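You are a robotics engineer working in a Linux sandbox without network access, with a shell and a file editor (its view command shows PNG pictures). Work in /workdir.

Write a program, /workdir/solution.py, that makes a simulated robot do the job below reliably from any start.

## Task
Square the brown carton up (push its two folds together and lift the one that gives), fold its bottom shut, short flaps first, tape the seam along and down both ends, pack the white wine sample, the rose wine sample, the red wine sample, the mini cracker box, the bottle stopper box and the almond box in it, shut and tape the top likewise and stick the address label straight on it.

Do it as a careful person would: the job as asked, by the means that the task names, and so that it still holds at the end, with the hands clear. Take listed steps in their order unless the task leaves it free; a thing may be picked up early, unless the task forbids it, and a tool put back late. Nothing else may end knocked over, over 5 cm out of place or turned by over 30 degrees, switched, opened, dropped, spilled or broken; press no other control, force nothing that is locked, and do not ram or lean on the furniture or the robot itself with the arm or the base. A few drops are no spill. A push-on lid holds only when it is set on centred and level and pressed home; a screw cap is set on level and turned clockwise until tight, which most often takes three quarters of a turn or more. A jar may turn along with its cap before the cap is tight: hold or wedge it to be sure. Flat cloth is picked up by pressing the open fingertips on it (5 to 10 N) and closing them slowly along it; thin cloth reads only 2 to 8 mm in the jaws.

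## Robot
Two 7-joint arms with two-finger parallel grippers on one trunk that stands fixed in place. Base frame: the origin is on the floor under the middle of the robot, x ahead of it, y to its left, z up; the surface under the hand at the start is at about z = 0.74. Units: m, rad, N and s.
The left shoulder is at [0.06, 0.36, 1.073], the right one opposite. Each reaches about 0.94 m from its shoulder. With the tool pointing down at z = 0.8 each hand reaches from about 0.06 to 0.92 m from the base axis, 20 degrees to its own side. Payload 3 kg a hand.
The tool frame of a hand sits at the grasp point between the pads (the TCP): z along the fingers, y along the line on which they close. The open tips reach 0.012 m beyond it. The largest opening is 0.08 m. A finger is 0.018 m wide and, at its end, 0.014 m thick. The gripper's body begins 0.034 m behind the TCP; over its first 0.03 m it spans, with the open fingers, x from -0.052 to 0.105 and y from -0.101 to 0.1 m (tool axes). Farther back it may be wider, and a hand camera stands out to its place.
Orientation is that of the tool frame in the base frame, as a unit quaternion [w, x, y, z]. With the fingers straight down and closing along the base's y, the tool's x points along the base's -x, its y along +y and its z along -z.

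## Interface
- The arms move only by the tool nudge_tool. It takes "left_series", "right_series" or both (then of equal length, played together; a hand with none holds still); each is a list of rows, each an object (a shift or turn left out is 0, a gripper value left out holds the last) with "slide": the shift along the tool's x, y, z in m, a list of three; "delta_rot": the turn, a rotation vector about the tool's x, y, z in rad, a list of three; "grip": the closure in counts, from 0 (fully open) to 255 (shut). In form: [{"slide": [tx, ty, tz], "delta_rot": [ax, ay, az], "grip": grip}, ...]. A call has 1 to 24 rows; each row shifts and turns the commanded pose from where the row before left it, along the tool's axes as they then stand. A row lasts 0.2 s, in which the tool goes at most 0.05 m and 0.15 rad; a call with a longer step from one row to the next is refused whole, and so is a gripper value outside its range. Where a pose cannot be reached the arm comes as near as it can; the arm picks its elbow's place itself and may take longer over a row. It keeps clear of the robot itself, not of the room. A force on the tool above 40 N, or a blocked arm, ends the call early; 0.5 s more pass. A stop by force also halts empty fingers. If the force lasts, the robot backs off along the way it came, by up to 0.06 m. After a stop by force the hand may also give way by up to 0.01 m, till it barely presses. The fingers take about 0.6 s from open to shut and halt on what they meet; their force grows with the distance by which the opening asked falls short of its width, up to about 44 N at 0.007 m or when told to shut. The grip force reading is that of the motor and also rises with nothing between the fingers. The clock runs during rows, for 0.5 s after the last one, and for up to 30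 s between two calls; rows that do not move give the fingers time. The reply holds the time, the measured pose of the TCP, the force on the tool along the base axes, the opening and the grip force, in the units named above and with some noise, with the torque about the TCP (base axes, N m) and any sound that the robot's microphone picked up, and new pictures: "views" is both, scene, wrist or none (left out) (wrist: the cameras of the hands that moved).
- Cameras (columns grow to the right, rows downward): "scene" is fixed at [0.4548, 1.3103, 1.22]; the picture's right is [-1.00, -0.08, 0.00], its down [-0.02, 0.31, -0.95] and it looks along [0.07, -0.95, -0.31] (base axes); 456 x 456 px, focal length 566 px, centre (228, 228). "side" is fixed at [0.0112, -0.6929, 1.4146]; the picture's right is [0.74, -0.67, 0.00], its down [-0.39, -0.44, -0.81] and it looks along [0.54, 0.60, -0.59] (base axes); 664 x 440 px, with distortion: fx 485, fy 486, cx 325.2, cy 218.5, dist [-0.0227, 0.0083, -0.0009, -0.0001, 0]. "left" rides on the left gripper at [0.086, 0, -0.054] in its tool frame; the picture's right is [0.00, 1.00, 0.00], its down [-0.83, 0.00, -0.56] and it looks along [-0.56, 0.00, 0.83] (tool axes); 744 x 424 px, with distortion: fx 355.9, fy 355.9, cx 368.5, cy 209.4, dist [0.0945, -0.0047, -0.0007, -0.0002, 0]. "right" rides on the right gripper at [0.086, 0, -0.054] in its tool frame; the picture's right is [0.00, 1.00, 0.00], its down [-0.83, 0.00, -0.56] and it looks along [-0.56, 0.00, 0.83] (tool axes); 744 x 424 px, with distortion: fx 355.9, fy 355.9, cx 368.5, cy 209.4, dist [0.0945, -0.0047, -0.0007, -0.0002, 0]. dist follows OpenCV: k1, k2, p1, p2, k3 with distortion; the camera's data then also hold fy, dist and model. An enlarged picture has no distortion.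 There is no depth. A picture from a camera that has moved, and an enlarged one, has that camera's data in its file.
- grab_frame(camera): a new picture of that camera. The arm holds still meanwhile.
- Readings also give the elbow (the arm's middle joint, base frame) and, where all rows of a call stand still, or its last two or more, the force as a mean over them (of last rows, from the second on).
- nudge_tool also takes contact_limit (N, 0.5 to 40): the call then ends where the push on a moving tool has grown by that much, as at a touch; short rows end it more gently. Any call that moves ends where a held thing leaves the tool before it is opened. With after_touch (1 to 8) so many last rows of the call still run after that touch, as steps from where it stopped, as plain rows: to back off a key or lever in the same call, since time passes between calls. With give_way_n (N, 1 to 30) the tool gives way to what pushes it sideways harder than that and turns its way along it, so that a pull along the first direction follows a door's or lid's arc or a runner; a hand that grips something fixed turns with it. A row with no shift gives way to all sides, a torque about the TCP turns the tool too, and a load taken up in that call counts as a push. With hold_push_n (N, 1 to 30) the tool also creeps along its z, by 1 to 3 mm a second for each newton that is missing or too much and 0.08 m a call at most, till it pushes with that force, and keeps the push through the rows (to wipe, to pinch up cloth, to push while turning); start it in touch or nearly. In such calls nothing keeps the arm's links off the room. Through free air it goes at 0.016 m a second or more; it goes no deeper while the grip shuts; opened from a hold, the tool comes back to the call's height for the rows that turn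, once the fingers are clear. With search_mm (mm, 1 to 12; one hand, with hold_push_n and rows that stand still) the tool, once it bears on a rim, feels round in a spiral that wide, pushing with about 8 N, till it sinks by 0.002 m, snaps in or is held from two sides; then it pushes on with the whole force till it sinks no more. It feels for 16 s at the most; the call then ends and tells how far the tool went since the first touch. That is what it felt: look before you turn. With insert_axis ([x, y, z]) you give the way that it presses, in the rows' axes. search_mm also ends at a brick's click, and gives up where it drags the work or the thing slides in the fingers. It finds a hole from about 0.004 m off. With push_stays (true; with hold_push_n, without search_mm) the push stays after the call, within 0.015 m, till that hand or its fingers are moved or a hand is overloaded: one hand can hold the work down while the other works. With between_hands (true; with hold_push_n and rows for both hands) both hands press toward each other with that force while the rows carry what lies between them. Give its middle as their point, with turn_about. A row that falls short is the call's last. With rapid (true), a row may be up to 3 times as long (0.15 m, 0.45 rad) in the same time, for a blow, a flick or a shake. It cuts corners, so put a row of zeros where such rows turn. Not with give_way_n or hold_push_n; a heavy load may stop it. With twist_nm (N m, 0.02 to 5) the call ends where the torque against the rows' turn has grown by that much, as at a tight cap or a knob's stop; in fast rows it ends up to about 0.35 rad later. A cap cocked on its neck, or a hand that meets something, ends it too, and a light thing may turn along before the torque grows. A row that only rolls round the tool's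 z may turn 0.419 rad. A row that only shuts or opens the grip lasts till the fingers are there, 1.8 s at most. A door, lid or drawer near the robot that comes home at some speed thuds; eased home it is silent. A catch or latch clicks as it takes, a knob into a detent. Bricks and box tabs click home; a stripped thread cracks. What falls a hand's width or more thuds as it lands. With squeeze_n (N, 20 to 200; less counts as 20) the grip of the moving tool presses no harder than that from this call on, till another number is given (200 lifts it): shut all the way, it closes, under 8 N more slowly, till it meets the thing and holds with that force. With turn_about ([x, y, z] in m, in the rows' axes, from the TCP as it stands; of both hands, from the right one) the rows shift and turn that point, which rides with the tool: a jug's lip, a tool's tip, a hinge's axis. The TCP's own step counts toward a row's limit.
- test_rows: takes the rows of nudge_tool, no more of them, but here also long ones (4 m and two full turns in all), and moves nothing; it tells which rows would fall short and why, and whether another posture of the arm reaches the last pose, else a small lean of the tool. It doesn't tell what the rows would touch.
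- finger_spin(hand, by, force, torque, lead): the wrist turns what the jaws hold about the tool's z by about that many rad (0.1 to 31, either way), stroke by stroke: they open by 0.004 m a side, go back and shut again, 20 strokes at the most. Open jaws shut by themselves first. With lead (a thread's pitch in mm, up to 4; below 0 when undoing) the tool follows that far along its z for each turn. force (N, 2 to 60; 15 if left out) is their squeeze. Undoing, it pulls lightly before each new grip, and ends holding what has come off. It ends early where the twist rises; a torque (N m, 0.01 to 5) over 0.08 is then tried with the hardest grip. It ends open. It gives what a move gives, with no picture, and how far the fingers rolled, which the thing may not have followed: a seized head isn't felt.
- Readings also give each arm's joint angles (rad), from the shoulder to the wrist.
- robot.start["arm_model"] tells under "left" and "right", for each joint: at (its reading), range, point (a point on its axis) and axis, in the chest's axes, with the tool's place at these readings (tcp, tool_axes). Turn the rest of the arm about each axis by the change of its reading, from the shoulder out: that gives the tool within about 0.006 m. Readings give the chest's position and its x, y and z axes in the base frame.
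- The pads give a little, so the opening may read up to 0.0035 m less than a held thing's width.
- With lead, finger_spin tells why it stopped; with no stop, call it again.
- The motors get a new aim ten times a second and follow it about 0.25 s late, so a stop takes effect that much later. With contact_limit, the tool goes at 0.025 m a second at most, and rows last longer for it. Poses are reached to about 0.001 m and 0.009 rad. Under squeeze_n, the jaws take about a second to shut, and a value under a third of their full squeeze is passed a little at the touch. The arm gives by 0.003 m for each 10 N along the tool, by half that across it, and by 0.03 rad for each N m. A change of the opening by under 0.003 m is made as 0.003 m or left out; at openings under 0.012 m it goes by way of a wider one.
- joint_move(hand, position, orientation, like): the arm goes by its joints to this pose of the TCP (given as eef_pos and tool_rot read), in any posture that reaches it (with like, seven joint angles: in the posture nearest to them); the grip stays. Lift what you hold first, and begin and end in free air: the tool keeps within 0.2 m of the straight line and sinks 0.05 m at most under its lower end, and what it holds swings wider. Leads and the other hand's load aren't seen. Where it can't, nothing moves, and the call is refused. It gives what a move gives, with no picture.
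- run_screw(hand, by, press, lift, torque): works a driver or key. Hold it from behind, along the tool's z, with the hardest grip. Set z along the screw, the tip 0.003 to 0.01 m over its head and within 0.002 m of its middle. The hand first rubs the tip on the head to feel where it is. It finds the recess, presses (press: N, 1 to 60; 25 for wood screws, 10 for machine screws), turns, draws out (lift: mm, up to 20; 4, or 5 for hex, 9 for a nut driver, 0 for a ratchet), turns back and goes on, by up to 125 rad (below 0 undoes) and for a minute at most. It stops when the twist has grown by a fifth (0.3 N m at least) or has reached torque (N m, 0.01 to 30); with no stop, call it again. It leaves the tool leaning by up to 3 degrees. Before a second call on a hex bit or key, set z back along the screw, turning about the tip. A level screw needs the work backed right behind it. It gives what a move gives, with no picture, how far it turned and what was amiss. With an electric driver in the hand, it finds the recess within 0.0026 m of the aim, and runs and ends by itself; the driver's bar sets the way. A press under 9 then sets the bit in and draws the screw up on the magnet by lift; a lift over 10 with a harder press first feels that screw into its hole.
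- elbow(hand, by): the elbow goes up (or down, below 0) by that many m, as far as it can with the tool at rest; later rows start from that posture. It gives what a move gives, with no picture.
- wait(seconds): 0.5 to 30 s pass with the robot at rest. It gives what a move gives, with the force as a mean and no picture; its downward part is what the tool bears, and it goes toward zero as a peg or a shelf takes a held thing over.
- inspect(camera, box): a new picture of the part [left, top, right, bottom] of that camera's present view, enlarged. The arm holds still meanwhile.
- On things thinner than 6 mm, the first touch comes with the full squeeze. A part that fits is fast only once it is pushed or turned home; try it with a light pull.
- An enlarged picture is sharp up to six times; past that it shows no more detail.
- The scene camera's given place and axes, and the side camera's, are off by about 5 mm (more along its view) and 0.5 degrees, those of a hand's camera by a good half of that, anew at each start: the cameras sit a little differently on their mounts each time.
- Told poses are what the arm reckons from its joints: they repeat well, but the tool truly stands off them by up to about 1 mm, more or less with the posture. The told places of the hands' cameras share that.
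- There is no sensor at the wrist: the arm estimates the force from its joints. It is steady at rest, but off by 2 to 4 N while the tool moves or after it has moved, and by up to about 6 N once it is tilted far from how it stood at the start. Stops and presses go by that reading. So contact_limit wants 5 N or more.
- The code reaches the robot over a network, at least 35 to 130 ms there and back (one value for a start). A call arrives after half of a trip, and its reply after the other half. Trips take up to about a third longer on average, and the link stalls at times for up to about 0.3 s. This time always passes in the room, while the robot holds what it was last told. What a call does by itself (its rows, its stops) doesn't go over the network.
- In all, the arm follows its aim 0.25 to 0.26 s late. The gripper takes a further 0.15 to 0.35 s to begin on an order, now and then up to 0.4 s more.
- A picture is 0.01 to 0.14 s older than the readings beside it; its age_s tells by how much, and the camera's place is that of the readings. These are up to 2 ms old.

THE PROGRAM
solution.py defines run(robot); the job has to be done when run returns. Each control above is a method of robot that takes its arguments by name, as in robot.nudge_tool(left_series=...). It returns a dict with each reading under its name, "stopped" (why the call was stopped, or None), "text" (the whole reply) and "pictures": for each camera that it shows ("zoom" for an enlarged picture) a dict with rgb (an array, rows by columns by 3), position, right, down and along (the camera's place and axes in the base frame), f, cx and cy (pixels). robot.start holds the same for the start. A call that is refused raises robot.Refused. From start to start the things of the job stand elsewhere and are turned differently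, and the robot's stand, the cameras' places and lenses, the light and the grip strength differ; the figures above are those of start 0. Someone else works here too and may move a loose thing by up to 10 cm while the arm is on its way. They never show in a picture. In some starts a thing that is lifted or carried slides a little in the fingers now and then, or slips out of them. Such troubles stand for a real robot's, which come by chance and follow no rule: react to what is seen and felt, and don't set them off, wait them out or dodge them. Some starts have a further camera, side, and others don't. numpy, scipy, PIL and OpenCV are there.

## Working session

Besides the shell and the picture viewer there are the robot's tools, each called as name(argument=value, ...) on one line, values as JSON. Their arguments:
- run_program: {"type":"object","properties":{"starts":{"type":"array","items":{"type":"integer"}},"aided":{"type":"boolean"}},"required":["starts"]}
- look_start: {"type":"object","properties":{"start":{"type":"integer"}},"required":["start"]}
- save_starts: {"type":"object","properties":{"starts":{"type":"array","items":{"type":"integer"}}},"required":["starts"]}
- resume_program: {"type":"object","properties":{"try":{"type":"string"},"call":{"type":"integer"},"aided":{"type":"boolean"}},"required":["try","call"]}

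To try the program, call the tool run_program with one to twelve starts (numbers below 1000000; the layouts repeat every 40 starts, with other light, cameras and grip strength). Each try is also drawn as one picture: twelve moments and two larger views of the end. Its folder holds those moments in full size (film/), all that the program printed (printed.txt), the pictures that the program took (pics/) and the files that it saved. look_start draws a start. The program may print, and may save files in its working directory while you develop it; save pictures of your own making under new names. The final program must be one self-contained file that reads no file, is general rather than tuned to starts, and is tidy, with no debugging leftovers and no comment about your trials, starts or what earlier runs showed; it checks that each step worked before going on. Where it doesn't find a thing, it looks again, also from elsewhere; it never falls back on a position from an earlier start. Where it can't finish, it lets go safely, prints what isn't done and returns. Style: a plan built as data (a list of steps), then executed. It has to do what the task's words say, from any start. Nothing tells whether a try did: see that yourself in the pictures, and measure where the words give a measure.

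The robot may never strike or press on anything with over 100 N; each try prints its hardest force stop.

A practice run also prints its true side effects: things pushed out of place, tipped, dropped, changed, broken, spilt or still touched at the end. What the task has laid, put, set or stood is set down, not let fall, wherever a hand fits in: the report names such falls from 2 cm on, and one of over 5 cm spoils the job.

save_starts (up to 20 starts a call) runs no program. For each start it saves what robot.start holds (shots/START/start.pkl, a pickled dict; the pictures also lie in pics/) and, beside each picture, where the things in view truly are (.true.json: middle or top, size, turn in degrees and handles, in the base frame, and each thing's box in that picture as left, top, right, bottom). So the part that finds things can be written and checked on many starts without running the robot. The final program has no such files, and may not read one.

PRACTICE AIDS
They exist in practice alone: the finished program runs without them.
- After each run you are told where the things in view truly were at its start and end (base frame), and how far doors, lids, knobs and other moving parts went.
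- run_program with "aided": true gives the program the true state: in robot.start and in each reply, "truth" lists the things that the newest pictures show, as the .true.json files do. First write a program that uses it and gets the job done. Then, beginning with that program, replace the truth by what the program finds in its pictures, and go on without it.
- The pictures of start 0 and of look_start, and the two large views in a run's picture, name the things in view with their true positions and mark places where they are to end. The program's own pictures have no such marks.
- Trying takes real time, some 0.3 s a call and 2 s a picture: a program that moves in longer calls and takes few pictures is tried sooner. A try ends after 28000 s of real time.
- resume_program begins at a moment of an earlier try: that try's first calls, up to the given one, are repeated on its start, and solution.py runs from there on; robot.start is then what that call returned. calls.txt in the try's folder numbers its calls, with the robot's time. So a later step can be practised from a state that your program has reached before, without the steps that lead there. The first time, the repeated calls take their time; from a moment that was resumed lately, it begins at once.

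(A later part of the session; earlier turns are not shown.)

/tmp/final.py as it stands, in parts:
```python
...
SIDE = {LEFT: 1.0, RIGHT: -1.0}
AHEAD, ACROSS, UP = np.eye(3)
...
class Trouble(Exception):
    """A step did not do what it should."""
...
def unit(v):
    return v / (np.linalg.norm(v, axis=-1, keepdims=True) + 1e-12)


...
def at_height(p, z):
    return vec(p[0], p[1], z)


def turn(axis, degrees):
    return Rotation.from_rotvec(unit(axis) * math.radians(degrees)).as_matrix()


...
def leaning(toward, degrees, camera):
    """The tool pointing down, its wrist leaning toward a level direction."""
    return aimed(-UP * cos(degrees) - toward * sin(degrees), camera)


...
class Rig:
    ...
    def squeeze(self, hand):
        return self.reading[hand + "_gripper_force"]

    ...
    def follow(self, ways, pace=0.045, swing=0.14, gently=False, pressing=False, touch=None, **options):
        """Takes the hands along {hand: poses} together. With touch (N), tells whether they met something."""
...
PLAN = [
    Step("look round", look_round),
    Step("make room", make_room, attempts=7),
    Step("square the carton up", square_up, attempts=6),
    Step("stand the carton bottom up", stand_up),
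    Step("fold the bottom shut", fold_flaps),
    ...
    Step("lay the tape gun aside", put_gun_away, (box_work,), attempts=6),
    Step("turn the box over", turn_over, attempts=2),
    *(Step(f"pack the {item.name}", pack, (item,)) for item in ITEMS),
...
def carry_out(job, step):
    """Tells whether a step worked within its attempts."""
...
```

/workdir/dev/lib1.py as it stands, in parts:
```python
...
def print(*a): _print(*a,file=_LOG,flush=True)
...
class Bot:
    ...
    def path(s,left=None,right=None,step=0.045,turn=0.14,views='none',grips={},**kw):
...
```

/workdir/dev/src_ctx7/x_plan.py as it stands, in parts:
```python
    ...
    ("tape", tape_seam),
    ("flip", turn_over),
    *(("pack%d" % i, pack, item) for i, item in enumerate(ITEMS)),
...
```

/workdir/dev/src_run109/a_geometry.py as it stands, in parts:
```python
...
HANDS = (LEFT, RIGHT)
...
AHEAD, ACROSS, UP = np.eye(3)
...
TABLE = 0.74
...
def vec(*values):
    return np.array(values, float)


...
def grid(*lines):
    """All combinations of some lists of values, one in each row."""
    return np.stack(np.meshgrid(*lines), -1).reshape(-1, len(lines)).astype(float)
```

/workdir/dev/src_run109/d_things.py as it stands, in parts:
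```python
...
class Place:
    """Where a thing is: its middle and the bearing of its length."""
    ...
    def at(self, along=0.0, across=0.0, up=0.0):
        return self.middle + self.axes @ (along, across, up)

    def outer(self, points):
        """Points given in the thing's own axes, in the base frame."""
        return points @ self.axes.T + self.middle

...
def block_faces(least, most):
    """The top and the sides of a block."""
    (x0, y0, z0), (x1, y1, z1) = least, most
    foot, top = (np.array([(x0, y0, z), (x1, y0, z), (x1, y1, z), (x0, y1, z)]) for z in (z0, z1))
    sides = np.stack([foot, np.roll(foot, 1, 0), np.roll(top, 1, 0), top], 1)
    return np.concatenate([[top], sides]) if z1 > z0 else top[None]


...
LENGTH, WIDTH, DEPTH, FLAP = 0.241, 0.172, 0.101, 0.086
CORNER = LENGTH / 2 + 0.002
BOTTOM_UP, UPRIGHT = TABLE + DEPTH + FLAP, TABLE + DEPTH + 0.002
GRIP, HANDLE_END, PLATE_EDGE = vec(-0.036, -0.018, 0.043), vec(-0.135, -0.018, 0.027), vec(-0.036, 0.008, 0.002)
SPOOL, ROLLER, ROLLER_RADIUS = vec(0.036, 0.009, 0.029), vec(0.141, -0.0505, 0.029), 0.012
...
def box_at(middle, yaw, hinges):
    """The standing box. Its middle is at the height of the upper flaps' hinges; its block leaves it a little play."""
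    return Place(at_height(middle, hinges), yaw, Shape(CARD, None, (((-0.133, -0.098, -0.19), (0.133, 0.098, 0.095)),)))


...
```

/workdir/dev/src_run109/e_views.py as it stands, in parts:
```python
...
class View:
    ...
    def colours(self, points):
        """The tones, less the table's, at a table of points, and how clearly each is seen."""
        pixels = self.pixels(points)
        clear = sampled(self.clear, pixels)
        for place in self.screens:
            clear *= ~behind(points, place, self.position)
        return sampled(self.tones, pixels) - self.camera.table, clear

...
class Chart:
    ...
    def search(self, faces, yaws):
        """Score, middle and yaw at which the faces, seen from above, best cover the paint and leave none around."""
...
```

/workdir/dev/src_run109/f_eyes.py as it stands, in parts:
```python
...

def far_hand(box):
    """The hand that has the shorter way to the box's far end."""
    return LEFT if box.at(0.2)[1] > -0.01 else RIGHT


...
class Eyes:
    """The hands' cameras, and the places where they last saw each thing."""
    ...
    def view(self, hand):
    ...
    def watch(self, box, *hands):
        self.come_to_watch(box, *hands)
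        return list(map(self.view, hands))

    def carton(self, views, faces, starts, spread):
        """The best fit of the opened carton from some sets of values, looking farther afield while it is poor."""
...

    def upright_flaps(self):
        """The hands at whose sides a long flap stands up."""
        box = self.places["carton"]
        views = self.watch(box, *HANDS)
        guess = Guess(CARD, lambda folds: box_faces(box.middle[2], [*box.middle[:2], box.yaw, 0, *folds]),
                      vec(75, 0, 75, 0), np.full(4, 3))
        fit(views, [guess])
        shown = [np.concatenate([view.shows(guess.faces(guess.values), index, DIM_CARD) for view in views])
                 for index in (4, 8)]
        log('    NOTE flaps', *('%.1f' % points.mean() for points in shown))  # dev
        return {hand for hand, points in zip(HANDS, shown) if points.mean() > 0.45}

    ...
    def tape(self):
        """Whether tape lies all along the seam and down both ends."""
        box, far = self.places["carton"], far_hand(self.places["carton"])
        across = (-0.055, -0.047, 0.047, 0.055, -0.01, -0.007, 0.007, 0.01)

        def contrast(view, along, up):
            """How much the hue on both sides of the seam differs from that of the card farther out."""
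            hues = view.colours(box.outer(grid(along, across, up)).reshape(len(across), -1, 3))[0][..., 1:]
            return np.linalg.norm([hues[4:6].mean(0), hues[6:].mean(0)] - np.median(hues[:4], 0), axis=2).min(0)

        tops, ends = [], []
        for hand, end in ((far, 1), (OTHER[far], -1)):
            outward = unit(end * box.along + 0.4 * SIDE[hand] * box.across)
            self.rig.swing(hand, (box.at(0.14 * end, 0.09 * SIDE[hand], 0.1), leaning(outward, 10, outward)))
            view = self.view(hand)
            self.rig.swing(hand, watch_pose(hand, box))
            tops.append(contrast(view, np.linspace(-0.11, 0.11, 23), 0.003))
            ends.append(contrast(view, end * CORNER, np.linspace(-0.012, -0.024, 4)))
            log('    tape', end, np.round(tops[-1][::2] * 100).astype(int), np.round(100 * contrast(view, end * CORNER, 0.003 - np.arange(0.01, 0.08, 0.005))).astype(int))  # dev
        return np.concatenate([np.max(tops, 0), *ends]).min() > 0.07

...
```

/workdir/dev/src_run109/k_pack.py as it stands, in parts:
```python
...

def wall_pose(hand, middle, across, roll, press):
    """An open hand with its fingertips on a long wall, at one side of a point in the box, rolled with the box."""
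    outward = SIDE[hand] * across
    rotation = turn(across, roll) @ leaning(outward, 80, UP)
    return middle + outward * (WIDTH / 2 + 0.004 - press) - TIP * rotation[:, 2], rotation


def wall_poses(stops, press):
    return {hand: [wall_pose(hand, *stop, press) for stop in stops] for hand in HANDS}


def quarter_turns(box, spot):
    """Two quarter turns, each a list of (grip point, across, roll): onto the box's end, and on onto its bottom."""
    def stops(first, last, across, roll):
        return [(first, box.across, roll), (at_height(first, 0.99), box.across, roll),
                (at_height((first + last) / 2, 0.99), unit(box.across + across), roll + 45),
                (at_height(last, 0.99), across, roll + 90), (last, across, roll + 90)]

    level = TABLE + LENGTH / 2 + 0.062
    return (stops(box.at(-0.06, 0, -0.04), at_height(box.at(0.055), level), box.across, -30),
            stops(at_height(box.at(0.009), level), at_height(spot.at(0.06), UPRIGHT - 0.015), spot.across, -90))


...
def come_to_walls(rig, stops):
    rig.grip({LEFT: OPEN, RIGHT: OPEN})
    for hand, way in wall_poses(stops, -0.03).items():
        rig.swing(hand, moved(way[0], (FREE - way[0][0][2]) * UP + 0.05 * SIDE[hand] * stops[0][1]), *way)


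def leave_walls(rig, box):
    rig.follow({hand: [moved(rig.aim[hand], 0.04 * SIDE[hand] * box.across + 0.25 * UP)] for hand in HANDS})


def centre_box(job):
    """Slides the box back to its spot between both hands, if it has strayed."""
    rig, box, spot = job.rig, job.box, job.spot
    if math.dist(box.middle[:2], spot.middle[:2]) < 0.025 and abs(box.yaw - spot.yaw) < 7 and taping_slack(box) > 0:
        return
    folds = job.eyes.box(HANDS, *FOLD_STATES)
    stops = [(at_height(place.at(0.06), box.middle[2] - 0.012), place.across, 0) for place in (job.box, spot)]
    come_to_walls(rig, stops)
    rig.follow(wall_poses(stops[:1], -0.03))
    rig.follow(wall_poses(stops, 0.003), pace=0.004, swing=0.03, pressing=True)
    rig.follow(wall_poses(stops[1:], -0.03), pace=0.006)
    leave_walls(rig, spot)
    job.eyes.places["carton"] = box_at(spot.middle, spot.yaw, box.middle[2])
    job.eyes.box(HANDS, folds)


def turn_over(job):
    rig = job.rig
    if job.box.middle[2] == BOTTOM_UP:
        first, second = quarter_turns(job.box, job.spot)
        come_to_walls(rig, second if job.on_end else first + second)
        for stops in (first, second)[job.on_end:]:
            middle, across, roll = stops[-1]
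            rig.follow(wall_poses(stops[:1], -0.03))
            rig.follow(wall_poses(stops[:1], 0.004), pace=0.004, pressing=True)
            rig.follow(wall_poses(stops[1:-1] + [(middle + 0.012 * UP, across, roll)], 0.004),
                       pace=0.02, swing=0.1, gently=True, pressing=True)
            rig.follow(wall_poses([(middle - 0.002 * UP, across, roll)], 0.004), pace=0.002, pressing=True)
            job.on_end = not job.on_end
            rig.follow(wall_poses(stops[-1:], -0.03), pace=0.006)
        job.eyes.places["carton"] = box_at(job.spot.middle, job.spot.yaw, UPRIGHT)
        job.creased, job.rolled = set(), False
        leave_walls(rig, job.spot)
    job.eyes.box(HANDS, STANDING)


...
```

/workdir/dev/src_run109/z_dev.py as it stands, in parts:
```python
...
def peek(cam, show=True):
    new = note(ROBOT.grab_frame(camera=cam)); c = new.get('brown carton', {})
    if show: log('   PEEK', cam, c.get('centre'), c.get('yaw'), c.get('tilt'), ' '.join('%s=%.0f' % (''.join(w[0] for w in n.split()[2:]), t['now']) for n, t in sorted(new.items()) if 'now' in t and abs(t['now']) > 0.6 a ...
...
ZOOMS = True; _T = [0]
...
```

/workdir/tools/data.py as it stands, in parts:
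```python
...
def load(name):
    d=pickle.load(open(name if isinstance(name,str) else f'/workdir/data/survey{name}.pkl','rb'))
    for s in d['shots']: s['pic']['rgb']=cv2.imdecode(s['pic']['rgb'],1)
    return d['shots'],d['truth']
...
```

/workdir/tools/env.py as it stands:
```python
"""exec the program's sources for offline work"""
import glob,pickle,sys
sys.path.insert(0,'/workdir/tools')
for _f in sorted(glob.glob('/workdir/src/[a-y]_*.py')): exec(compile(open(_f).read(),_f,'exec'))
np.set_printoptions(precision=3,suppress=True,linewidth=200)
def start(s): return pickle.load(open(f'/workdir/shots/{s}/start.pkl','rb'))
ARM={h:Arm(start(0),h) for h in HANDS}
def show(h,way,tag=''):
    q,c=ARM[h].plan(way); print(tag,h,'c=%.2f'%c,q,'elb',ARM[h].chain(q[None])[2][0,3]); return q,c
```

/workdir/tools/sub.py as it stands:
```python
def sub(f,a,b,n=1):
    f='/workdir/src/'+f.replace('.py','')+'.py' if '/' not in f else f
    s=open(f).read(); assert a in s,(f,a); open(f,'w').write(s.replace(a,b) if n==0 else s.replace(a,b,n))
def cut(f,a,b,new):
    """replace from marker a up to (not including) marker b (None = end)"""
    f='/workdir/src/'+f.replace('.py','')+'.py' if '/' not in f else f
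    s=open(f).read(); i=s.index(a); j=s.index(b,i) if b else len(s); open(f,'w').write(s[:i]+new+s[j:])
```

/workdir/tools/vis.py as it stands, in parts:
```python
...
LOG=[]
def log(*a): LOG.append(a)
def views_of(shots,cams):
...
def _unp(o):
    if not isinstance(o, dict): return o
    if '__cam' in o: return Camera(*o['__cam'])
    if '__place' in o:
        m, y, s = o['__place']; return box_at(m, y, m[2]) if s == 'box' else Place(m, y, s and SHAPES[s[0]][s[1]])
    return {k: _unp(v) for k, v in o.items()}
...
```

resume_program(try="109_start205", call=210, aided=true)

```text
start 205: the program ran to its end; ended at 548 s after 44 calls; force stops 0; side effects: parcel back top is still touched; parcel front top is still touched; picture: runs/117_start205/film.png
truly, at the start (base frame, m): brown carton middle [0.606, 0.149, 0.742], turned -77.0 degrees; white wine sample middle [0.471, 0.411, 0.758], turned -72.0 degrees; brown carton inside top [0.563, 0.139, 0.828], turned -77.0 degrees; rose wine sample middle [0.709, 0.468, 0.758], turned -19.0 degrees; red wine sample middle [0.872, 0.068, 0.758], turned -150.0 degrees; mini cracker box middle [0.793, 0.328, 0.757], turned 31.0 degrees; bottle stopper box middle [0.814, 0.17, 0.756], turned -12.0 degrees; almond box middle [0.584, 0.495, 0.755], turned 56.0 degrees; address label middle [0.757, -0.42, 0.815], turned -95.0 degrees; brown carton back bottom flap middle [0.552, -0.037, 0.752], turned to 0.0 degrees (shut 90.0, open 0.0); brown carton back wall middle [0.643, -0.017, 0.752], turned to 178.0 degrees (shut 90.0, open 0.0); brown carton right bottom flap middle [0.563, -0.071, 0.745], turned to -0.0 degrees (shut 90.0, open 0.0); brown carton right wall middle [0.651, -0.051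, 0.745], turned to 2.0 degrees (shut 90.0, open 0.0); brown carton back top flap middle [0.735, 0.003, 0.752], turned to 0.0 degrees (shut 90.0, open 0.0); brown carton left wall middle [0.599, 0.183, 0.749], turned to 2.0 degrees (shut 90.0, open 0.0); brown carton left bottom flap middle [0.511, 0.164, 0.749], turned to 0.0 degrees (shut 90.0, open 0.0)
truly, at the end (base frame, m): brown carton middle [0.63, 0.234, 0.914], turned 0.0 degrees; white wine sample middle [0.471, 0.411, 0.758], turned -72.0 degrees; brown carton inside top [0.674, 0.147, 0.91], turned 0.0 degrees; rose wine sample middle [0.709, 0.468, 0.758], turned -19.0 degrees; red wine sample middle [0.666, 0.375, 0.758], turned -180.0 degrees; mini cracker box middle [0.793, 0.328, 0.757], turned 31.0 degrees; bottle stopper box middle [0.814, 0.17, 0.756], turned -12.0 degrees; almond box middle [0.584, 0.495, 0.755], turned 56.0 degrees; address label middle [0.757, -0.42, 0.815], turned -95.0 degrees; brown carton back top flap middle [0.537, 0.062, 0.922], turned to 2.7 degrees (shut 90.0, open 0.0); brown carton front top flap middle [0.537, 0.232, 0.923], turned to 1.8 degrees (shut 90.0, open 0.0); brown carton back wall middle [0.63, 0.06, 0.914], turned to 90.0 degrees (shut 90.0, open 0.0); brown carton right top flap middle [0.552, 0.147, 1.044], turned to 0.0 degrees (shut 90.0, open 0.0); brown carton right wall middle [0.642, 0.147, 1.035], turned to 90.0 degrees (shut 90.0, open 0.0); brown carton front bottom flap middle [0.681, 0.191, 0.909], turned to 89.9 degrees (shut 90.0, open 0.0); brown carton right bottom flap middle [0.684, 0.147, 0.988], turned to 89.7 degrees (shut 90.0, open 0.0)
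truly, parts that move: brown carton back bottom flap turns from 90 (shut) to 0 (open) degrees: 0 at the start, 0 to 90.2 on the way, 89.9 at the end; brown carton back wall turns from 90 (shut) to 0 (open) degrees: 178 at the start, 90 to 178 on the way, 90 at the end; brown carton right bottom flap turns from 90 (shut) to 0 (open) degrees: -0 at the start, -0 to 89.9 on the way, 89.7 at the end; brown carton right wall turns from 90 (shut) to 0 (open) degrees: 2 at the start, 2 to 90 on the way, 90 at the end; brown carton back top flap turns from 90 (shut) to 0 (open) degrees: 0 at the start, 0 to 2.7 on the way, 2.7 at the end; brown carton left wall turns from 90 (shut) to 0 (open) degrees: 2 at the start, 2 to 2 on the way, 2 at the end; brown carton left bottom flap turns from 90 (shut) to 0 (open) degrees: 0 at the start, 0 to 0 on the way, 0 at the end; brown carton front bottom flap turns from 90 (shut) to 0 (open) degrees: 90.2 at the start, 89.9 to 90.2 on the way, 89.9 at the end
0.006 0 [([0.19, -0.13, 0.58], 13), ([0.42, -0.06, 0.41], -16)] [0.573, 0.229, 0.953] 91
0.006 0 [([0.43, -0.27, 0.25], 15), ([0.3, 0.0, 0.46], -15)] [0.625, 0.234, 0.93] 90
0.006 0.7 [([0.15, -0.24, 0.26], 14), ([0.54, 0.16, 0.56], -14)] [0.573, 0.228, 0.952] 91
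0.006 0.7 [([0.32, -0.22, 0.2], 15), ([0.08, -0.04, 0.43], -14)] [0.625, 0.234, 0.93] 90
0.006 1.5 [([0.02, -0.29, -0.16], 13), ([0.46, 0.02, 0.63], -14)] [0.572, 0.228, 0.953] 91
0.006 1.5 [([0.81, -0.35, 0.26], 15), ([-0.21, 0.19, 0.71], -14)] [0.625, 0.234, 0.93] 91
0.006 2.5 [([0.19, -0.25, -0.19], 14), ([0.62, 0.08, 0.78], -15)] [0.572, 0.228, 0.952] 91
0.006 2.5 [([0.54, -0.18, 0.16], 14), ([-0.26, 0.06, 0.58], -16)] [0.625, 0.234, 0.931] 91
0.004 0.7 [([0.1, -0.34, -0.1], 10), ([0.36, -0.14, 0.36], -9)] [0.571, 0.228, 0.952] 91
0.004 0.7 [([0.81, -0.17, 0.41], 10), ([0.11, 0.14, 0.38], -9)] [0.625, 0.234, 0.929] 90
0.004 1.5 [([0.0, -0.26, -0.21], 12), ([0.31, 0.16, 0.66], -8)] [0.571, 0.229, 0.952] 91
0.004 1.5 [([0.72, -0.24, 0.08], 10), ([-0.01, 0.1, 0.59], -12)] [0.625, 0.234, 0.929] 91
0.004 2.5 [([0.2, -0.21, -0.22], 11), ([0.44, 0.06, 0.71], -11)] [0.57, 0.228, 0.952] 91
0.004 2.5 [([0.88, -0.16, 0.38], 11), ([-0.11, 0.1, 0.27], -12)] [0.625, 0.234, 0.927] 91
0.006 -0.3 [([0.18, -0.32, -0.04], 13), ([0.56, 0.05, -0.1], -12)] [0.568, 0.229, 0.953] 91
0.006 -0.3 [([0.14, -0.28, 0.36], 13), ([0.64, -0.06, 0.4], -14)] [0.625, 0.235, 0.926] 90
0.004 -0.15 [([0.1, -0.25, 0.18], 8), ([0.27, 0.04, 0.17], -9)] [0.568, 0.229, 0.951] 91
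0.004 -0.15 [([0.3, -0.11, 0.22], 10), ([0.46, 0.0, 0.66], -9)] [0.626, 0.234, 0.926] 90
0.004 -0.3 [([0.05, -0.27, 0.08], 9), ([0.36, 0.16, 0.04], -10)] [0.568, 0.229, 0.952] 91
0.004 -0.3 [([0.25, -0.06, 0.27], 10), ([0.45, 0.12, 0.15], -10)] [0.627, 0.235, 0.926] 90
0.004 -0.6 [([0.14, -0.27, 0.54], 9), ([0.41, -0.05, -0.02], -9)] [0.569, 0.23, 0.946] 91
0.004 -0.6 [([-0.02, -0.16, 0.4], 7), ([0.5, -0.03, 0.47], -8)] [0.63, 0.234, 0.914] 90
```

```bash
cd /workdir && grep -n "# dev" src/k_pack.py src/f_eyes.py | cut -c1-170; grep -n "on_end" src/*.py tools/*.py; cat tools/vis.py; ls runs/107_start120 | grep -n "flip\|_gun_\|_tape_"
```

```text
src/k_pack.py:155:    packed(item)  # dev
src/f_eyes.py:23:    log('.   unmoved %.2f' % guess.match, guess.seen, '%.3f' % math.dist(last.middle, place.middle))  # dev
src/f_eyes.py:83:        keep(self, hand, reply)  # dev
src/f_eyes.py:148:            log('.   find', name, '%.2f %.2f' % (score, guess.match), guess.seen, guess.values)  # dev
src/f_eyes.py:188:        compare(name, place)  # dev
src/f_eyes.py:211:        log('    carton', best.values, best.seen, '%.2f' % best.match, shift)  # dev
src/f_eyes.py:222:        compare('tube', Place(vec(x, y, angle), yaw))  # dev
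src/f_eyes.py:233:        compare('box', self.places["carton"])  # dev
src/f_eyes.py:245:        log('    NOTE flaps', *('%.1f' % points.mean() for points in shown))  # dev
src/f_eyes.py:255:        log('    inbox', name, '%.2f' % share)  # dev
src/f_eyes.py:275:            log('    handle %.1f [0 0 0 0 far]' % (-1000 * butt), true_seat(p, rotation))  # dev
src/f_eyes.py:280:        log('    handle %.1f' % (slid * 1000), np.round(guess.values * [1000, 1000, 1000, 1, 1], 1), '%.2f' % guess.match, true_seat(p, rotation))  # de
src/f_eyes.py:301:            log('    tape', end, np.round(tops[-1][::2] * 100).astype(int), np.round(100 * contrast(view, end * CORNER, 0.003 - np.arange(0.01, 0.08, 0.
src/k_pack.py:65:        come_to_walls(rig, second if job.on_end else first + second)
src/k_pack.py:66:        for stops in (first, second)[job.on_end:]:
src/k_pack.py:73:            job.on_end = not job.on_end
src/x_plan.py:12:        self.squeezed = self.on_end = self.rolled = False
exec(open('/workdir/tools/data.py').read())
import time
LOG=[]
def log(*a): LOG.append(a)
def views_of(shots,cams):
    out=[]
    for s in shots:
        v=View(cams[s['hand']],s['pic']); r=s['reading']; h=s['hand']
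        def pose(h):
            w,x,y,z=r[h+'_tool_rot']; return np.array(r[h+'_eef_pos']),Rotation.from_quat([x,y,z,w]).as_matrix()
        o=OTHER[h]; arm=ARM[o].balls(np.array(r[o+'_joint angles'])[None])[0,:7]
        v.hide(np.vstack([carried(finger_balls(r[h+'_grip_width']),pose(h)),hand_balls(r[o+'_grip_width'],pose(o)),np.insert(arm,3,.07,1)])); out.append(v)
    return out
def draw(v,guesses,reach=None,k=1):
    im=cv2.resize((v.picture['rgb']*(.6+.4*v.clear[...,None])).astype(np.uint8),None,fx=k,fy=k,interpolation=cv2.INTER_CUBIC)
    for g in guesses:
        F=g.faces(g.values); e,p,o=v.outline(F)
        for q in v.pixels(v.position+p): cv2.circle(im,np.int32((q+.5)*k).tolist(),1,(0,255,255),-1)
        if reach:
            e,r,s=v.borders(F,g.paint,reach)
            for q,w in zip(v.pixels(v.position+r@v.axes.T),s):
                if w>.3: cv2.circle(im,np.int32((q+.5)*k).tolist(),1,(255,0,255),-1)
    return im
def sheet(ims,cols,w=None):
    if w: ims=[cv2.resize(i,(w,w*i.shape[0]//i.shape[1]),interpolation=cv2.INTER_AREA) for i in ims]
    H=max(i.shape[0] for i in ims); W=max(i.shape[1] for i in ims); ims=[np.pad(i,((0,H-i.shape[0]),(0,W-i.shape[1]),(0,0))) for i in ims]
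    while len(ims)%cols: ims.append(ims[0]*0)
    cv2.imwrite('/workdir/view/a.png',np.vstack([np.hstack(ims[i:i+cols]) for i in range(0,len(ims),cols)])[...,::-1])
def true_places(truth):
    T={}
    for n,t in truth.items():
        if 'yaw' not in t or 'centre' not in t: continue
        p=Place(at_height(t['centre'],TABLE),t['yaw'])
        if n=='brown carton': T['carton']=Place(p.at(.085),p.yaw)
        elif n=='red tape gun': T['tape gun']=p
        elif n=='address label': T['label']=Place(p.middle,p.yaw+90)
        elif n=='carton leaflet': T['leaflet']=Place(p.at(0,-.092),p.yaw+90)
        elif n in SHAPES: T[n]=p
    for n,p in T.items(): p.shape=SHAPES[n][0]
    return T
def found(n):
    P,C=pickle.load(open(f'/workdir/data/found{n}.pkl','rb')); e=Eyes(None)
    e.places={k:Place(m,y,SHAPES[k][0]) for k,(m,y) in P.items()}; e.cameras={h:Camera(*c) for h,c in C.items()}; return e
def plot(places,title='',extra=(),balls=None,k=260):
    im=np.full((int(1.0*k),int(1.6*k),3),255,np.uint8); f=lambda p:np.int32(np.c_[(0.8-p[:,1])*k,(1.2-p[:,0])*k])
    for x in (0.3,0.6,0.9): cv2.polylines(im,[f(np.array([[x,-1],[x,1]]))],False,(225,225,225))
    for y in (-.6,-.3,0,.3,.6): cv2.polylines(im,[f(np.array([[0,y],[2,y]]))],False,(225,225,225))
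    for n,p in list(places.items())+list(extra):
        for b in p.shape.blocks: cv2.polylines(im,[f(p.outer(block_faces(*b)[0]))],True,{'carton':(200,100,0),'tape gun':(255,0,0),'label':(0,0,0),'table':(120,120,120),'leaflet':(150,150,150)}.get(n,(0,150,0)),1,cv2.LINE_AA)
        if n=='carton': cv2.polylines(im,[f(np.array([p.at(.2,-.13),p.at(.2,.13)]))],False,(0,0,255),2)
    cv2.putText(im,str(title),(3,14),0,0.5,(0,0,0)); return im
class _R: start=start(0)
def job_of(n):
    j=Job(_R); j.eyes=found(n); j.eyes.rig=j.rig; return j
def _unp(o):
    if not isinstance(o, dict): return o
    if '__cam' in o: return Camera(*o['__cam'])
    if '__place' in o:
        m, y, s = o['__place']; return box_at(m, y, m[2]) if s == 'box' else Place(m, y, s and SHAPES[s[0]][s[1]])
    return {k: _unp(v) for k, v in o.items()}
def dump(run,n):
    """(view, shot, eyes) of a dumped view"""
    import glob
    s=pickle.load(open(glob.glob(f'/workdir/runs/{run}*/view{n:03d}_*.pkl')[0],'rb')); s['pic']['rgb']=cv2.imdecode(s['pic']['rgb'],1)
    e=Eyes(None); e.cameras=_unp(s['cams']); e.places=_unp(s['places']); r=s['reading']
    s['pose']={h:(np.array(r[h+'_eef_pos']),Rotation.from_quat(np.roll(r[h+'_tool_rot'],-1)).as_matrix()) for h in HANDS}
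    return views_of([s],e.cameras)[0],s,e
def job_at(run,state):
    st=pickle.load(open(f'/workdir/runs/{run}/state_{state}.pkl','rb')); j=job_of(3); j.eyes.places=_unp(st['eyes'])['places']
    vars(j).update({k:v for k,v in _unp(st['job']).items() if k!='held'}); return j
10:state_flip.pkl
58:view030_tape_l.pkl
59:view031_tape_r.pkl
60:view032_tape_r.pkl
61:view033_tape_r.pkl
62:view034_tape_r.pkl
63:view035_tape_r.pkl
64:view036_tape_r.pkl
65:view037_tape_r.pkl
66:view038_tape_r.pkl
67:view039_tape_l.pkl
68:view040_tape_r.pkl
69:view041_tape_l.pkl
70:view042_tape_r.pkl
71:view043_flip_l.pkl
72:view044_flip_r.pkl
```

```bash
cd /workdir && python3 - <<'E'
exec(open('tools/sub.py').read())
sub('d_things',"BOTTOM_UP, UPRIGHT = TABLE + DEPTH + FLAP, TABLE + DEPTH + 0.002\n","BOTTOM_UP, ON_END, UPRIGHT = TABLE + DEPTH + FLAP, TABLE + 2 * CORNER, TABLE + DEPTH + 0.002\n")
sub('f_eyes','''def far_hand(box):''','''def turned_faces(values):
    """The box with one side shut, as a block: from its middle and bearing, and its length and height as it stands."""
    x, y, yaw, length, height = values
    half = vec(length / 2, WIDTH / 2 + 0.002, 0)
    return Place(vec(x, y, TABLE), yaw).outer(block_faces(-half, half + height * UP))


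def seam_contrast(view, box, along=np.linspace(-0.11, 0.11, 23), up=0.003):
    """How much the hue on both sides of the seam differs from that of the card farther out."""
    across = (-0.055, -0.047, 0.047, 0.055, -0.01, -0.007, 0.007, 0.01)
    hues = view.colours(box.outer(grid(along, across, up)).reshape(len(across), -1, 3))[0][..., 1:]
    return np.linalg.norm([hues[4:6].mean(0), hues[6:].mean(0)] - np.median(hues[:4], 0), axis=2).min(0)


def far_hand(box):''')
sub('f_eyes','''        across = (-0.055, -0.047, 0.047, 0.055, -0.01, -0.007, 0.007, 0.01)

        def contrast(view, along, up):
            """How much the hue on both sides of the seam differs from that of the card farther out."""
            hues = view.colours(box.outer(grid(along, across, up)).reshape(len(across), -1, 3))[0][..., 1:]
            return np.linalg.norm([hues[4:6].mean(0), hues[6:].mean(0)] - np.median(hues[:4], 0), axis=2).min(0)

''','')
sub('f_eyes',"tops.append(contrast(view, np.linspace(-0.11, 0.11, 23), 0.003))","tops.append(seam_contrast(view, box))")
sub('f_eyes',"ends.append(contrast(view, end","ends.append(seam_contrast(view, box, end")
sub('f_eyes',"100 * contrast(view, end","100 * seam_contrast(view, box, end")
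sub('f_eyes','''    def upright_flaps(self):''','''    def turned_box(self):
        """Finds the box after a turn, which may have left it on its end or, if the tape shows on top, bottom up."""
        box, sides = self.places["carton"], (ON_END - TABLE, BOTTOM_UP - TABLE)
        views = self.watch(box, *HANDS)
        starts = vec(*box.middle[:2], box.yaw, *sides), vec(*box.at(0.07)[:2], box.yaw, *sides[::-1])
        *middle, yaw, length, height = self.carton(views, turned_faces, starts, vec(0.05, 0.05, 15, 0.0005, 0.0005))
        taped = max(np.median(seam_contrast(view, box_at(middle, yaw, BOTTOM_UP))) for view in views)
        log('    NOTE turned %.2f' % taped)  # dev
        self.places["carton"] = box_at(middle, yaw, ON_END if height > length else BOTTOM_UP if taped > 0.15 else UPRIGHT)
        compare('box', self.places["carton"])  # dev

    def upright_flaps(self):''')
E
cat tools/data.py | head -20
cat > tools/tb.py <<'E'
exec(open('/workdir/tools/vis.py').read())
import glob,os,json,re
def compare(*a): pass
def go(e,views,box,tag):
    LOG.clear(); e.places['carton']=box; e.watch=lambda *a: views; t=time.time()
    try: e.turned_box(); b=e.places['carton']; r='%.3f d%s'%(b.middle[2],np.round((b.middle-box.middle)[:2]*1000).astype(int))
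    except Trouble as x: r='TROUBLE'
    c=[l for l in LOG if 'carton' in l[0]][0]; n=[l for l in LOG if 'turned' in l[0]]
    return '%s %s m%s t%s %.1fs'%(tag,r,c[3],n and n[0][0][-4:],time.time()-t)
for d in sorted(glob.glob('/workdir/runs/10[0257]_start*')):
    f=sorted(glob.glob(d+'/view*_flip_*.pkl'))
    if not f: continue
    run=os.path.basename(d)+'/..'+'/'+os.path.basename(d)[:-1]+'['+d[-1]+']'
    n=int(re.search(r'view(\d+)',f[0])[1]); m=int(re.search(r'view(\d+)',sorted(glob.glob(d+'/view*_tape_*.pkl'))[-4])[1])
    def ld(n):
        s=pickle.load(open(glob.glob(f'{d}/view{n:03d}_*.pkl')[0],'rb')); s['pic']['rgb']=cv2.imdecode(s['pic']['rgb'],1)
        e=Eyes(None); e.cameras=_unp(s['cams']); e.places=_unp(s['places']); return views_of([s],e.cameras)[0],e
    out=[]
    for k,tag in((n,'up'),(m,'down')):
        (a,e),(b,_)=ld(k),ld(k+1); out.append(go(e,[a,b],e.places['carton'],tag))
    print(os.path.basename(d),' | '.join(out))
E
python3 tools/tb.py
```

```text
exec(open('/workdir/tools/env.py').read())
def load(name):
    d=pickle.load(open(name if isinstance(name,str) else f'/workdir/data/survey{name}.pkl','rb'))
    for s in d['shots']: s['pic']['rgb']=cv2.imdecode(s['pic']['rgb'],1)
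    return d['shots'],d['truth']
def place(t,turn=0): return Place(vec(*t['centre']),t['yaw']+turn)
100_start10 up 0.843 d[2 1] m0.95 t0.02 0.1s | down 0.927 d[1 2] m0.90 t0.46 0.1s
100_start11 up 0.843 d[2 0] m0.96 t0.01 0.1s | down 0.927 d[1 1] m0.95 t0.45 0.1s
100_start12 up 0.843 d[2 1] m0.94 t0.01 0.1s | down 0.927 d[2 0] m0.94 t0.47 0.1s
100_start13 up 0.843 d[1 0] m0.90 t0.01 0.1s | down 0.927 d[2 0] m0.84 t0.45 0.1s
100_start16 up 0.843 d[ 2 -1] m0.95 t0.01 0.1s | down 0.927 d[ 3 -1] m0.94 t0.47 0.1s
100_start2 up 0.843 d[1 0] m0.95 t0.01 0.1s | down 0.927 d[2 1] m0.95 t0.44 0.1s
100_start25 up 0.843 d[ 2 -1] m0.97 t0.01 0.1s | down 0.927 d[3 0] m0.97 t0.44 0.1s
100_start5 up 0.843 d[3 1] m0.96 t0.01 0.1s | down 0.927 d[3 1] m0.97 t0.47 0.1s
100_start6 up 0.843 d[ 2 -1] m0.97 t0.02 0.1s | down 0.927 d[2 0] m0.96 t0.42 0.1s
100_start68 up 0.843 d[1 2] m0.96 t0.02 0.1s | down 0.927 d[2 0] m0.95 t0.43 0.1s
102_start100 up 0.843 d[2 0] m0.96 t0.03 0.1s | down 0.927 d[2 0] m0.93 t0.49 0.1s
102_start102 up 0.843 d[1 1] m0.95 t0.02 0.1s | down 0.927 d[2 0] m0.94 t0.47 0.1s
102_start80 up 0.843 d[2 2] m0.96 t0.02 0.1s | down 0.927 d[2 1] m0.95 t0.42 0.1s
102_start81 up 0.843 d[1 1] m0.95 t0.02 0.1s | down 0.927 d[3 0] m0.93 t0.47 0.1s
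102_start83 up 0.843 d[ 3 -2] m0.94 t0.02 0.1s | down 0.927 d[ 2 -1] m0.91 t0.45 0.1s
102_start84 up 0.843 d[1 2] m0.96 t0.02 0.1s | down 0.927 d[3 3] m0.95 t0.46 0.1s
102_start87 up 0.843 d[2 2] m0.96 t0.01 0.1s | down 0.927 d[3 1] m0.95 t0.47 0.1s
102_start88 up 0.843 d[2 0] m0.92 t0.02 0.1s | down 0.927 d[2 0] m0.94 t0.49 0.1s
102_start94 up 0.843 d[1 2] m0.97 t0.01 0.1s | down 0.927 d[2 0] m0.94 t0.45 0.1s
102_start95 up 0.843 d[ 1 -1] m0.93 t0.01 0.1s | down 0.927 d[3 0] m0.93 t0.47 0.1s
102_start97 up 0.843 d[0 0] m0.96 t0.02 0.1s | down 0.927 d[2 0] m0.95 t0.46 0.1s
102_start99 up 0.843 d[2 1] m0.94 t0.02 0.1s | down 0.927 d[3 0] m0.93 t0.44 0.1s
105_start101 up 0.843 d[2 2] m0.97 t0.03 0.1s | down 0.927 d[3 2] m0.95 t0.41 0.1s
105_start103 up 0.843 d[2 0] m0.96 t0.02 0.1s | down 0.927 d[2 2] m0.96 t0.48 0.1s
105_start104 up 0.843 d[2 0] m0.95 t0.02 0.1s | down 0.927 d[1 0] m0.97 t0.52 0.1s
105_start105 up 0.843 d[2 1] m0.98 t0.02 0.1s | down 0.927 d[2 0] m0.97 t0.44 0.1s
105_start106 up 0.843 d[2 0] m0.94 t0.01 0.1s | down 0.927 d[4 1] m0.96 t0.46 0.1s
105_start107 up 0.843 d[0 1] m0.91 t0.01 0.1s | down 0.927 d[2 1] m0.90 t0.43 0.1s
105_start109 up 0.843 d[ 1 -1] m0.96 t0.02 0.1s | down 0.927 d[2 1] m0.97 t0.48 0.1s
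105_start3 up 0.843 d[ 1 -1] m0.97 t0.01 0.1s | down 0.927 d[2 2] m0.94 t0.45 0.1s
105_start88 up 0.843 d[2 0] m0.93 t0.02 0.1s | down 0.927 d[1 0] m0.97 t0.49 0.1s
105_start89 up 0.843 d[3 1] m0.96 t0.04 0.1s | down 0.927 d[2 1] m0.97 t0.48 0.1s
105_start92 up 0.843 d[ 4 -1] m0.89 t0.02 0.1s | down 0.927 d[3 0] m0.87 t0.47 0.1s
105_start98 up 0.843 d[1 0] m0.91 t0.02 0.1s | down 0.927 d[3 1] m0.86 t0.45 0.1s
107_start101 up 0.843 d[1 0] m0.97 t0.02 0.1s | down 0.927 d[3 1] m0.96 t0.41 0.1s
107_start120 up 0.843 d[1 0] m0.95 t0.02 0.1s | down 0.927 d[4 0] m0.94 t0.45 0.1s
107_start123 up 0.843 d[3 1] m0.95 t0.02 0.1s | down 0.927 d[2 0] m0.95 t0.40 0.1s
107_start124 up 0.843 d[1 0] m0.98 t0.01 0.1s | down 0.927 d[3 0] m0.96 t0.45 0.1s
107_start127 up 0.843 d[3 1] m0.93 t0.01 0.1s | down 0.927 d[3 2] m0.92 t0.44 0.1s
107_start129 up 0.843 d[2 1] m0.95 t0.01 0.1s | down 0.927 d[2 1] m0.97 t0.46 0.1s
107_start131 up 0.843 d[ 3 -1] m0.95 t0.01 0.1s | down 0.927 d[2 1] m0.91 t0.47 0.1s
107_start134 up 0.843 d[ 3 -1] m0.97 t0.02 0.1s | down 0.927 d[3 0] m0.98 t0.47 0.1s
107_start137 up 0.843 d[2 0] m0.93 t0.03 0.1s | down 0.927 d[2 1] m0.96 t0.47 0.1s
107_start145 up 0.843 d[2 2] m0.97 t0.01 0.1s | down 0.927 d[3 1] m0.93 t0.50 0.1s
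```

```bash
cd /workdir && python3 - <<'E'
exec(open('tools/sub.py').read())
sub('f_eyes','''    def turned_box(self):
        """Finds the box after a turn, which may have left it on its end or, if the tape shows on top, bottom up."""
''','''    def quarters_turned(self):
        """Finds the box with its taped bottom anew: bottom up (0), on its end (1) or upright (2)."""
''')
sub('f_eyes','''        self.places["carton"] = box_at(middle, yaw, ON_END if height > length else BOTTOM_UP if taped > 0.15 else UPRIGHT)
        compare('box', self.places["carton"])  # dev
''','''        quarters = 1 if height > length else 0 if taped > 0.15 else 2
        self.places["carton"] = box_at(middle, yaw, (BOTTOM_UP, ON_END, UPRIGHT)[quarters])
        compare('box', self.places["carton"])  # dev
        return quarters
''')
sub('k_pack','''def wall_pose(hand, middle, across, roll, press):
    """An open hand with its fingertips on a long wall, at one side of a point in the box, rolled with the box."""
    outward = SIDE[hand] * across
    rotation = turn(across, roll) @ leaning(outward, 80, UP)
''','''def wall_pose(hand, press, middle, across, roll=0, toe=0):
    """An open hand with its fingertips on a long wall, at one side of a point in the box, rolled with the box.

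    The toe angle puts more of the squeeze on the near finger, or below zero on the far one.
    """
    outward = SIDE[hand] * across
    rotation = turn(across, roll) @ leaning(outward, 80, UP) @ turn(AHEAD, SIDE[hand] * toe)
''')
sub('k_pack',"wall_pose(hand, *stop, press)","wall_pose(hand, press, *stop)")
sub('k_pack','''    """Two quarter turns, each a list of (grip point, across, roll): onto the box's end, and on onto its bottom."""
    def stops(first, last, across, roll):
        return [(first, box.across, roll), (at_height(first, 0.99), box.across, roll),
                (at_height((first + last) / 2, 0.99), unit(box.across + across), roll + 45),
                (at_height(last, 0.99), across, roll + 90), (last, across, roll + 90)]
''','''    """Two quarter turns, each a list of (grip point, across, roll, toe): onto the box's end, and on onto its bottom.

    The fingers nearer to the box's middle bear its weight, so they get most of the squeeze.
    """
    def stops(first, last, across, roll, toe):
        return [(first, box.across, roll, toe), (at_height(first, 0.99), box.across, roll, toe),
                (at_height((first + last) / 2, 0.99), unit(box.across + across), roll + 45, toe),
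                (at_height(last, 0.99), across, roll + 90, toe), (last, across, roll + 90, toe)]
''')
sub('k_pack',"box.across, -30),","box.across, -30, -0.4),")
sub('k_pack',"spot.across, -90))","spot.across, -90, 1))")
sub('k_pack',"place.across, 0) for place in (job.box, spot)]","place.across) for place in (job.box, spot)]")
s=open('src/k_pack.py').read(); a=s.index('def turn_over'); b=s.index('# -----',a)
s=s[:a]+'''def roll_box(rig, stops):
    """Squeezes the box between the hands, takes it through a quarter turn and sets it down."""
    middle, *attitude = stops[-1]
    rig.follow(wall_poses(stops[:1], -0.03))
    rig.follow(wall_poses(stops[:1], 0.0055), pace=0.004, pressing=True)
    rig.follow(wall_poses(stops[1:-1] + [(middle + 0.012 * UP, *attitude)], 0.0055),
               pace=0.02, swing=0.1, gently=True, pressing=True)
    if ZOOMS: peek('scene')  # dev
    rig.follow(wall_poses([(middle - 0.002 * UP, *attitude)], 0.0055), pace=0.002, pressing=True)
    rig.follow(wall_poses(stops[-1:], -0.03), pace=0.006)


def turn_over(job):
    rig, eyes = job.rig, job.eyes
    job.creased, job.rolled = set(), False
    done = eyes.quarters_turned()
    if done == 2:
        return
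    turns = quarter_turns(job.box, job.spot)[done:]
    come_to_walls(rig, sum(turns, []))
    for stops in turns:
        roll_box(rig, stops)
    eyes.places["carton"] = job.spot
    leave_walls(rig, job.spot)
    if eyes.quarters_turned() < 2:
        raise Trouble("the box has not turned with the hands")


'''+s[b:]
open('src/k_pack.py','w').write(s)
sub('x_plan',"self.squeezed = self.on_end = self.rolled","self.squeezed = self.rolled")
sub('x_plan','turn_over, attempts=2)','turn_over)')
E
python3 tools/final.py /tmp/final.py
cat > dev/e_flip.py <<'E'
def exp(job):
    rig, eyes = job.rig, job.eyes
    job.spot = eyes.places['carton'] = box_at(vec(0.57, 0.14), 0, BOTTOM_UP)
    for hand, view in zip(HANDS, eyes.watch(job.spot, *HANDS)):
        c, clear = view.colours(grid(np.arange(0.5, 0.6, 0.01), 0.14 + SIDE[hand] * np.arange(0.12, 0.2, 0.01), TABLE)[None])
        view.camera.table += np.median(c[clear == 1], 0)
    print(carry_out(job, PLAN[7]))
    peek('scene')
E
python3 tools/build.py -x dev/e_flip.py
```

```text
undefined []
unused []
2442 lines; 0 over 120; longest 120
```

resume_program(try="109_start205", call=215, aided=true)

```text
start 205: the program ran to its end; ended at 497 s after 22 calls; force stops 0; side effects: none; picture: runs/118_start205/film.png
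truly, at the start (base frame, m): brown carton middle [0.606, 0.149, 0.742], turned -77.0 degrees; white wine sample middle [0.471, 0.411, 0.758], turned -72.0 degrees; brown carton inside top [0.563, 0.139, 0.828], turned -77.0 degrees; rose wine sample middle [0.709, 0.468, 0.758], turned -19.0 degrees; red wine sample middle [0.872, 0.068, 0.758], turned -150.0 degrees; mini cracker box middle [0.793, 0.328, 0.757], turned 31.0 degrees; bottle stopper box middle [0.814, 0.17, 0.756], turned -12.0 degrees; almond box middle [0.584, 0.495, 0.755], turned 56.0 degrees; address label middle [0.757, -0.42, 0.815], turned -95.0 degrees; brown carton back bottom flap middle [0.552, -0.037, 0.752], turned to 0.0 degrees (shut 90.0, open 0.0); brown carton back wall middle [0.643, -0.017, 0.752], turned to 178.0 degrees (shut 90.0, open 0.0); brown carton right bottom flap middle [0.563, -0.071, 0.745], turned to -0.0 degrees (shut 90.0, open 0.0); brown carton right wall middle [0.651, -0.051, 0.745], turned to 2.0 degrees (shut 90.0, open 0.0); brown carton back top flap middle [0.735, 0.003, 0.752], turned to 0.0 degrees (shut 90.0, open 0.0); brown carton left wall middle [0.599, 0.183, 0.749], turned to 2.0 degrees (shut 90.0, open 0.0); brown carton left bottom flap middle [0.511, 0.164, 0.749], turned to 0.0 degrees (shut 90.0, open 0.0)
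truly, at the end (base frame, m): brown carton middle [0.571, 0.227, 0.792], turned 0.0 degrees; white wine sample middle [0.471, 0.411, 0.758], turned -72.0 degrees; rose wine sample middle [0.709, 0.468, 0.758], turned -19.0 degrees; red wine sample middle [0.666, 0.375, 0.758], turned -180.0 degrees; mini cracker box middle [0.793, 0.328, 0.757], turned 31.0 degrees; bottle stopper box middle [0.878, 0.179, 0.756], turned -3.0 degrees; almond box middle [0.584, 0.495, 0.755], turned 56.0 degrees; address label middle [0.757, -0.42, 0.815], turned -95.0 degrees; brown carton front top flap middle [0.571, 0.226, 0.886], turned to 1.4 degrees (shut 90.0, open 0.0); brown carton back top flap middle [0.571, 0.055, 0.886], turned to 1.4 degrees (shut 90.0, open 0.0); brown carton back wall middle [0.571, 0.054, 0.792], turned to 90.1 degrees (shut 90.0, open 0.0); brown carton left top flap middle [0.45, 0.141, 0.882], turned to 1.2 degrees (shut 90.0, open 0.0); brown carton right top flap middle [0.693, 0.14, 0.882], turned to 0.0 degrees (shut 90.0, open 0.0); red tape gun middle [0.756, -0.185, 0.769], turned 15.0 degrees; brown carton front bottom flap middle [0.571, 0.184, 0.742], turned to 90.1 degrees (shut 90.0, open 0.0); brown carton left wall middle [0.449, 0.141, 0.792], turned to 89.9 degrees (shut 90.0, open 0.0)
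truly, parts that move: brown carton back bottom flap turns from 90 (shut) to 0 (open) degrees: 0 at the start, 0 to 90.1 on the way, 90.1 at the end; brown carton back wall turns from 90 (shut) to 0 (open) degrees: 178 at the start, 90.1 to 178 on the way, 90.1 at the end; brown carton right bottom flap turns from 90 (shut) to 0 (open) degrees: -0 at the start, -0 to -0 on the way, -0 at the end; brown carton right wall turns from 90 (shut) to 0 (open) degrees: 2 at the start, 2 to 89.9 on the way, 89.9 at the end; brown carton back top flap turns from 90 (shut) to 0 (open) degrees: 0 at the start, 0 to 1.4 on the way, 1.4 at the end; brown carton left wall turns from 90 (shut) to 0 (open) degrees: 2 at the start, 2 to 89.9 on the way, 89.9 at the end; brown carton left bottom flap turns from 90 (shut) to 0 (open) degrees: 0 at the start, 0 to 0 on the way, 0 at the end; brown carton right top flap turns from 90 (shut) to 0 (open) degrees: 0 at the start, 0 to 0 on the way, 0 at the end
True
```

```bash
cd /workdir && cat runs/118_start205/log.txt | cut -c1-170
```

```text
 460.4 l [0.57 0.41 1.12] jm [ 0.04 -0.12 -0.21  2.07  0.25  1.24 -1.84] 
 464.2 r [ 0.57  -0.13   1.121] jm [ 0.03 -0.05  0.31  2.03  0.3   1.09 -1.35] 
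    carton [0.7238 0.1407 0.4632 0.1887 0.2466] 318 0.91 [0.0333 0.    ]
    NOTE turned 0.03
.465.6 l [0.57 0.41 1.12] e [0 0 0] 0.00 F [ 0  2 -1] w0.080  
.465.6 r [ 0.57 -0.13  1.12] e [0 0 0] 0.00 F [ 0  1 -2] w0.080  
 468.2 l [0.729 0.322 1.06 ] jm [-0.23  0.56 -0.05  1.7   1.55  1.67 -0.7 ] 
 471.0 r [ 0.732 -0.041  1.06 ] jm [ 0.08  0.57  0.17  1.7   1.77  1.23 -0.74] 
.472.5 l [0.73  0.272 0.922] e [1 0 0] 0.00 F [-1  2 -2] w0.080  
.472.5 r [0.732 0.009 0.923] e [1 0 1] 0.00 F [ 2 -2  2] w0.080  
 474.8 l [0.73  0.243 0.922] e [ 0  6 -1] 0.01 F [-1 12 -1] w0.080  
 474.8 r [0.734 0.039 0.923] e [ 2 -6  1] 0.01 F [  0 -11   1] w0.080  
 480.2 l [0.63  0.242 0.992] e [0 5 0] 0.01 F [ 0 14 -2] w0.080  
 480.2 r [0.632 0.037 0.991] e [ 2 -6 -1] 0.01 F [  1 -12  -5] w0.080  
 483.2 l [0.629 0.242 0.842] e [0 6 0] 0.01 F [-1 12 -1] w0.080  
 483.2 r [0.632 0.037 0.84 ] e [ 2 -6 -2] 0.01 F [  0 -12  -3] w0.080  
   PEEK scene [0.572, 0.227, 0.809] 0.0 91 bbf=90 btf=1 fbf=90 ftf=1 rw=90
 485.2 l [0.63  0.242 0.827] e [ 0  6 -1] 0.01 F [ 1 13 -3] w0.080  
 485.2 r [0.632 0.038 0.827] e [ 2 -6 -1] 0.01 F [ -1 -13  -2] w0.080  
.487.2 l [0.629 0.272 0.83 ] e [ 0  1 -1] 0.00 F [-1  3 -2] w0.080  
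.487.2 r [0.63  0.008 0.829] e [ 1  0 -1] 0.01 F [ 0 -3 -4] w0.080  
.488.9 l [0.629 0.313 1.079] e [0 1 0] 0.00 F [ 0  3 -2] w0.080  
.488.9 r [ 0.63  -0.031  1.078] e [ 0  1 -1] 0.00 F [ 1 -1 -2] w0.080  
 493.3 l [0.57 0.41 1.12] jm [ 0.04 -0.12 -0.21  2.08  0.25  1.23 -1.83] 
 497.1 r [ 0.57 -0.13  1.12] jm [ 0.11 -0.05  0.24  2.03  0.3   1.09 -1.35] 
    carton [0.5724 0.1416 0.1122 0.2444 0.1886] 428 0.98 [0. 0.]
    NOTE turned 0.01
    CMP box [0.572 0.142] 0 err [1 1] 0.1 l1 r0 f1 b1 w90 z0.843
   PEEK scene [0.571, 0.227, 0.792] 0.0 90 btf=1 fbf=90 ftf=1 ltf=1
```

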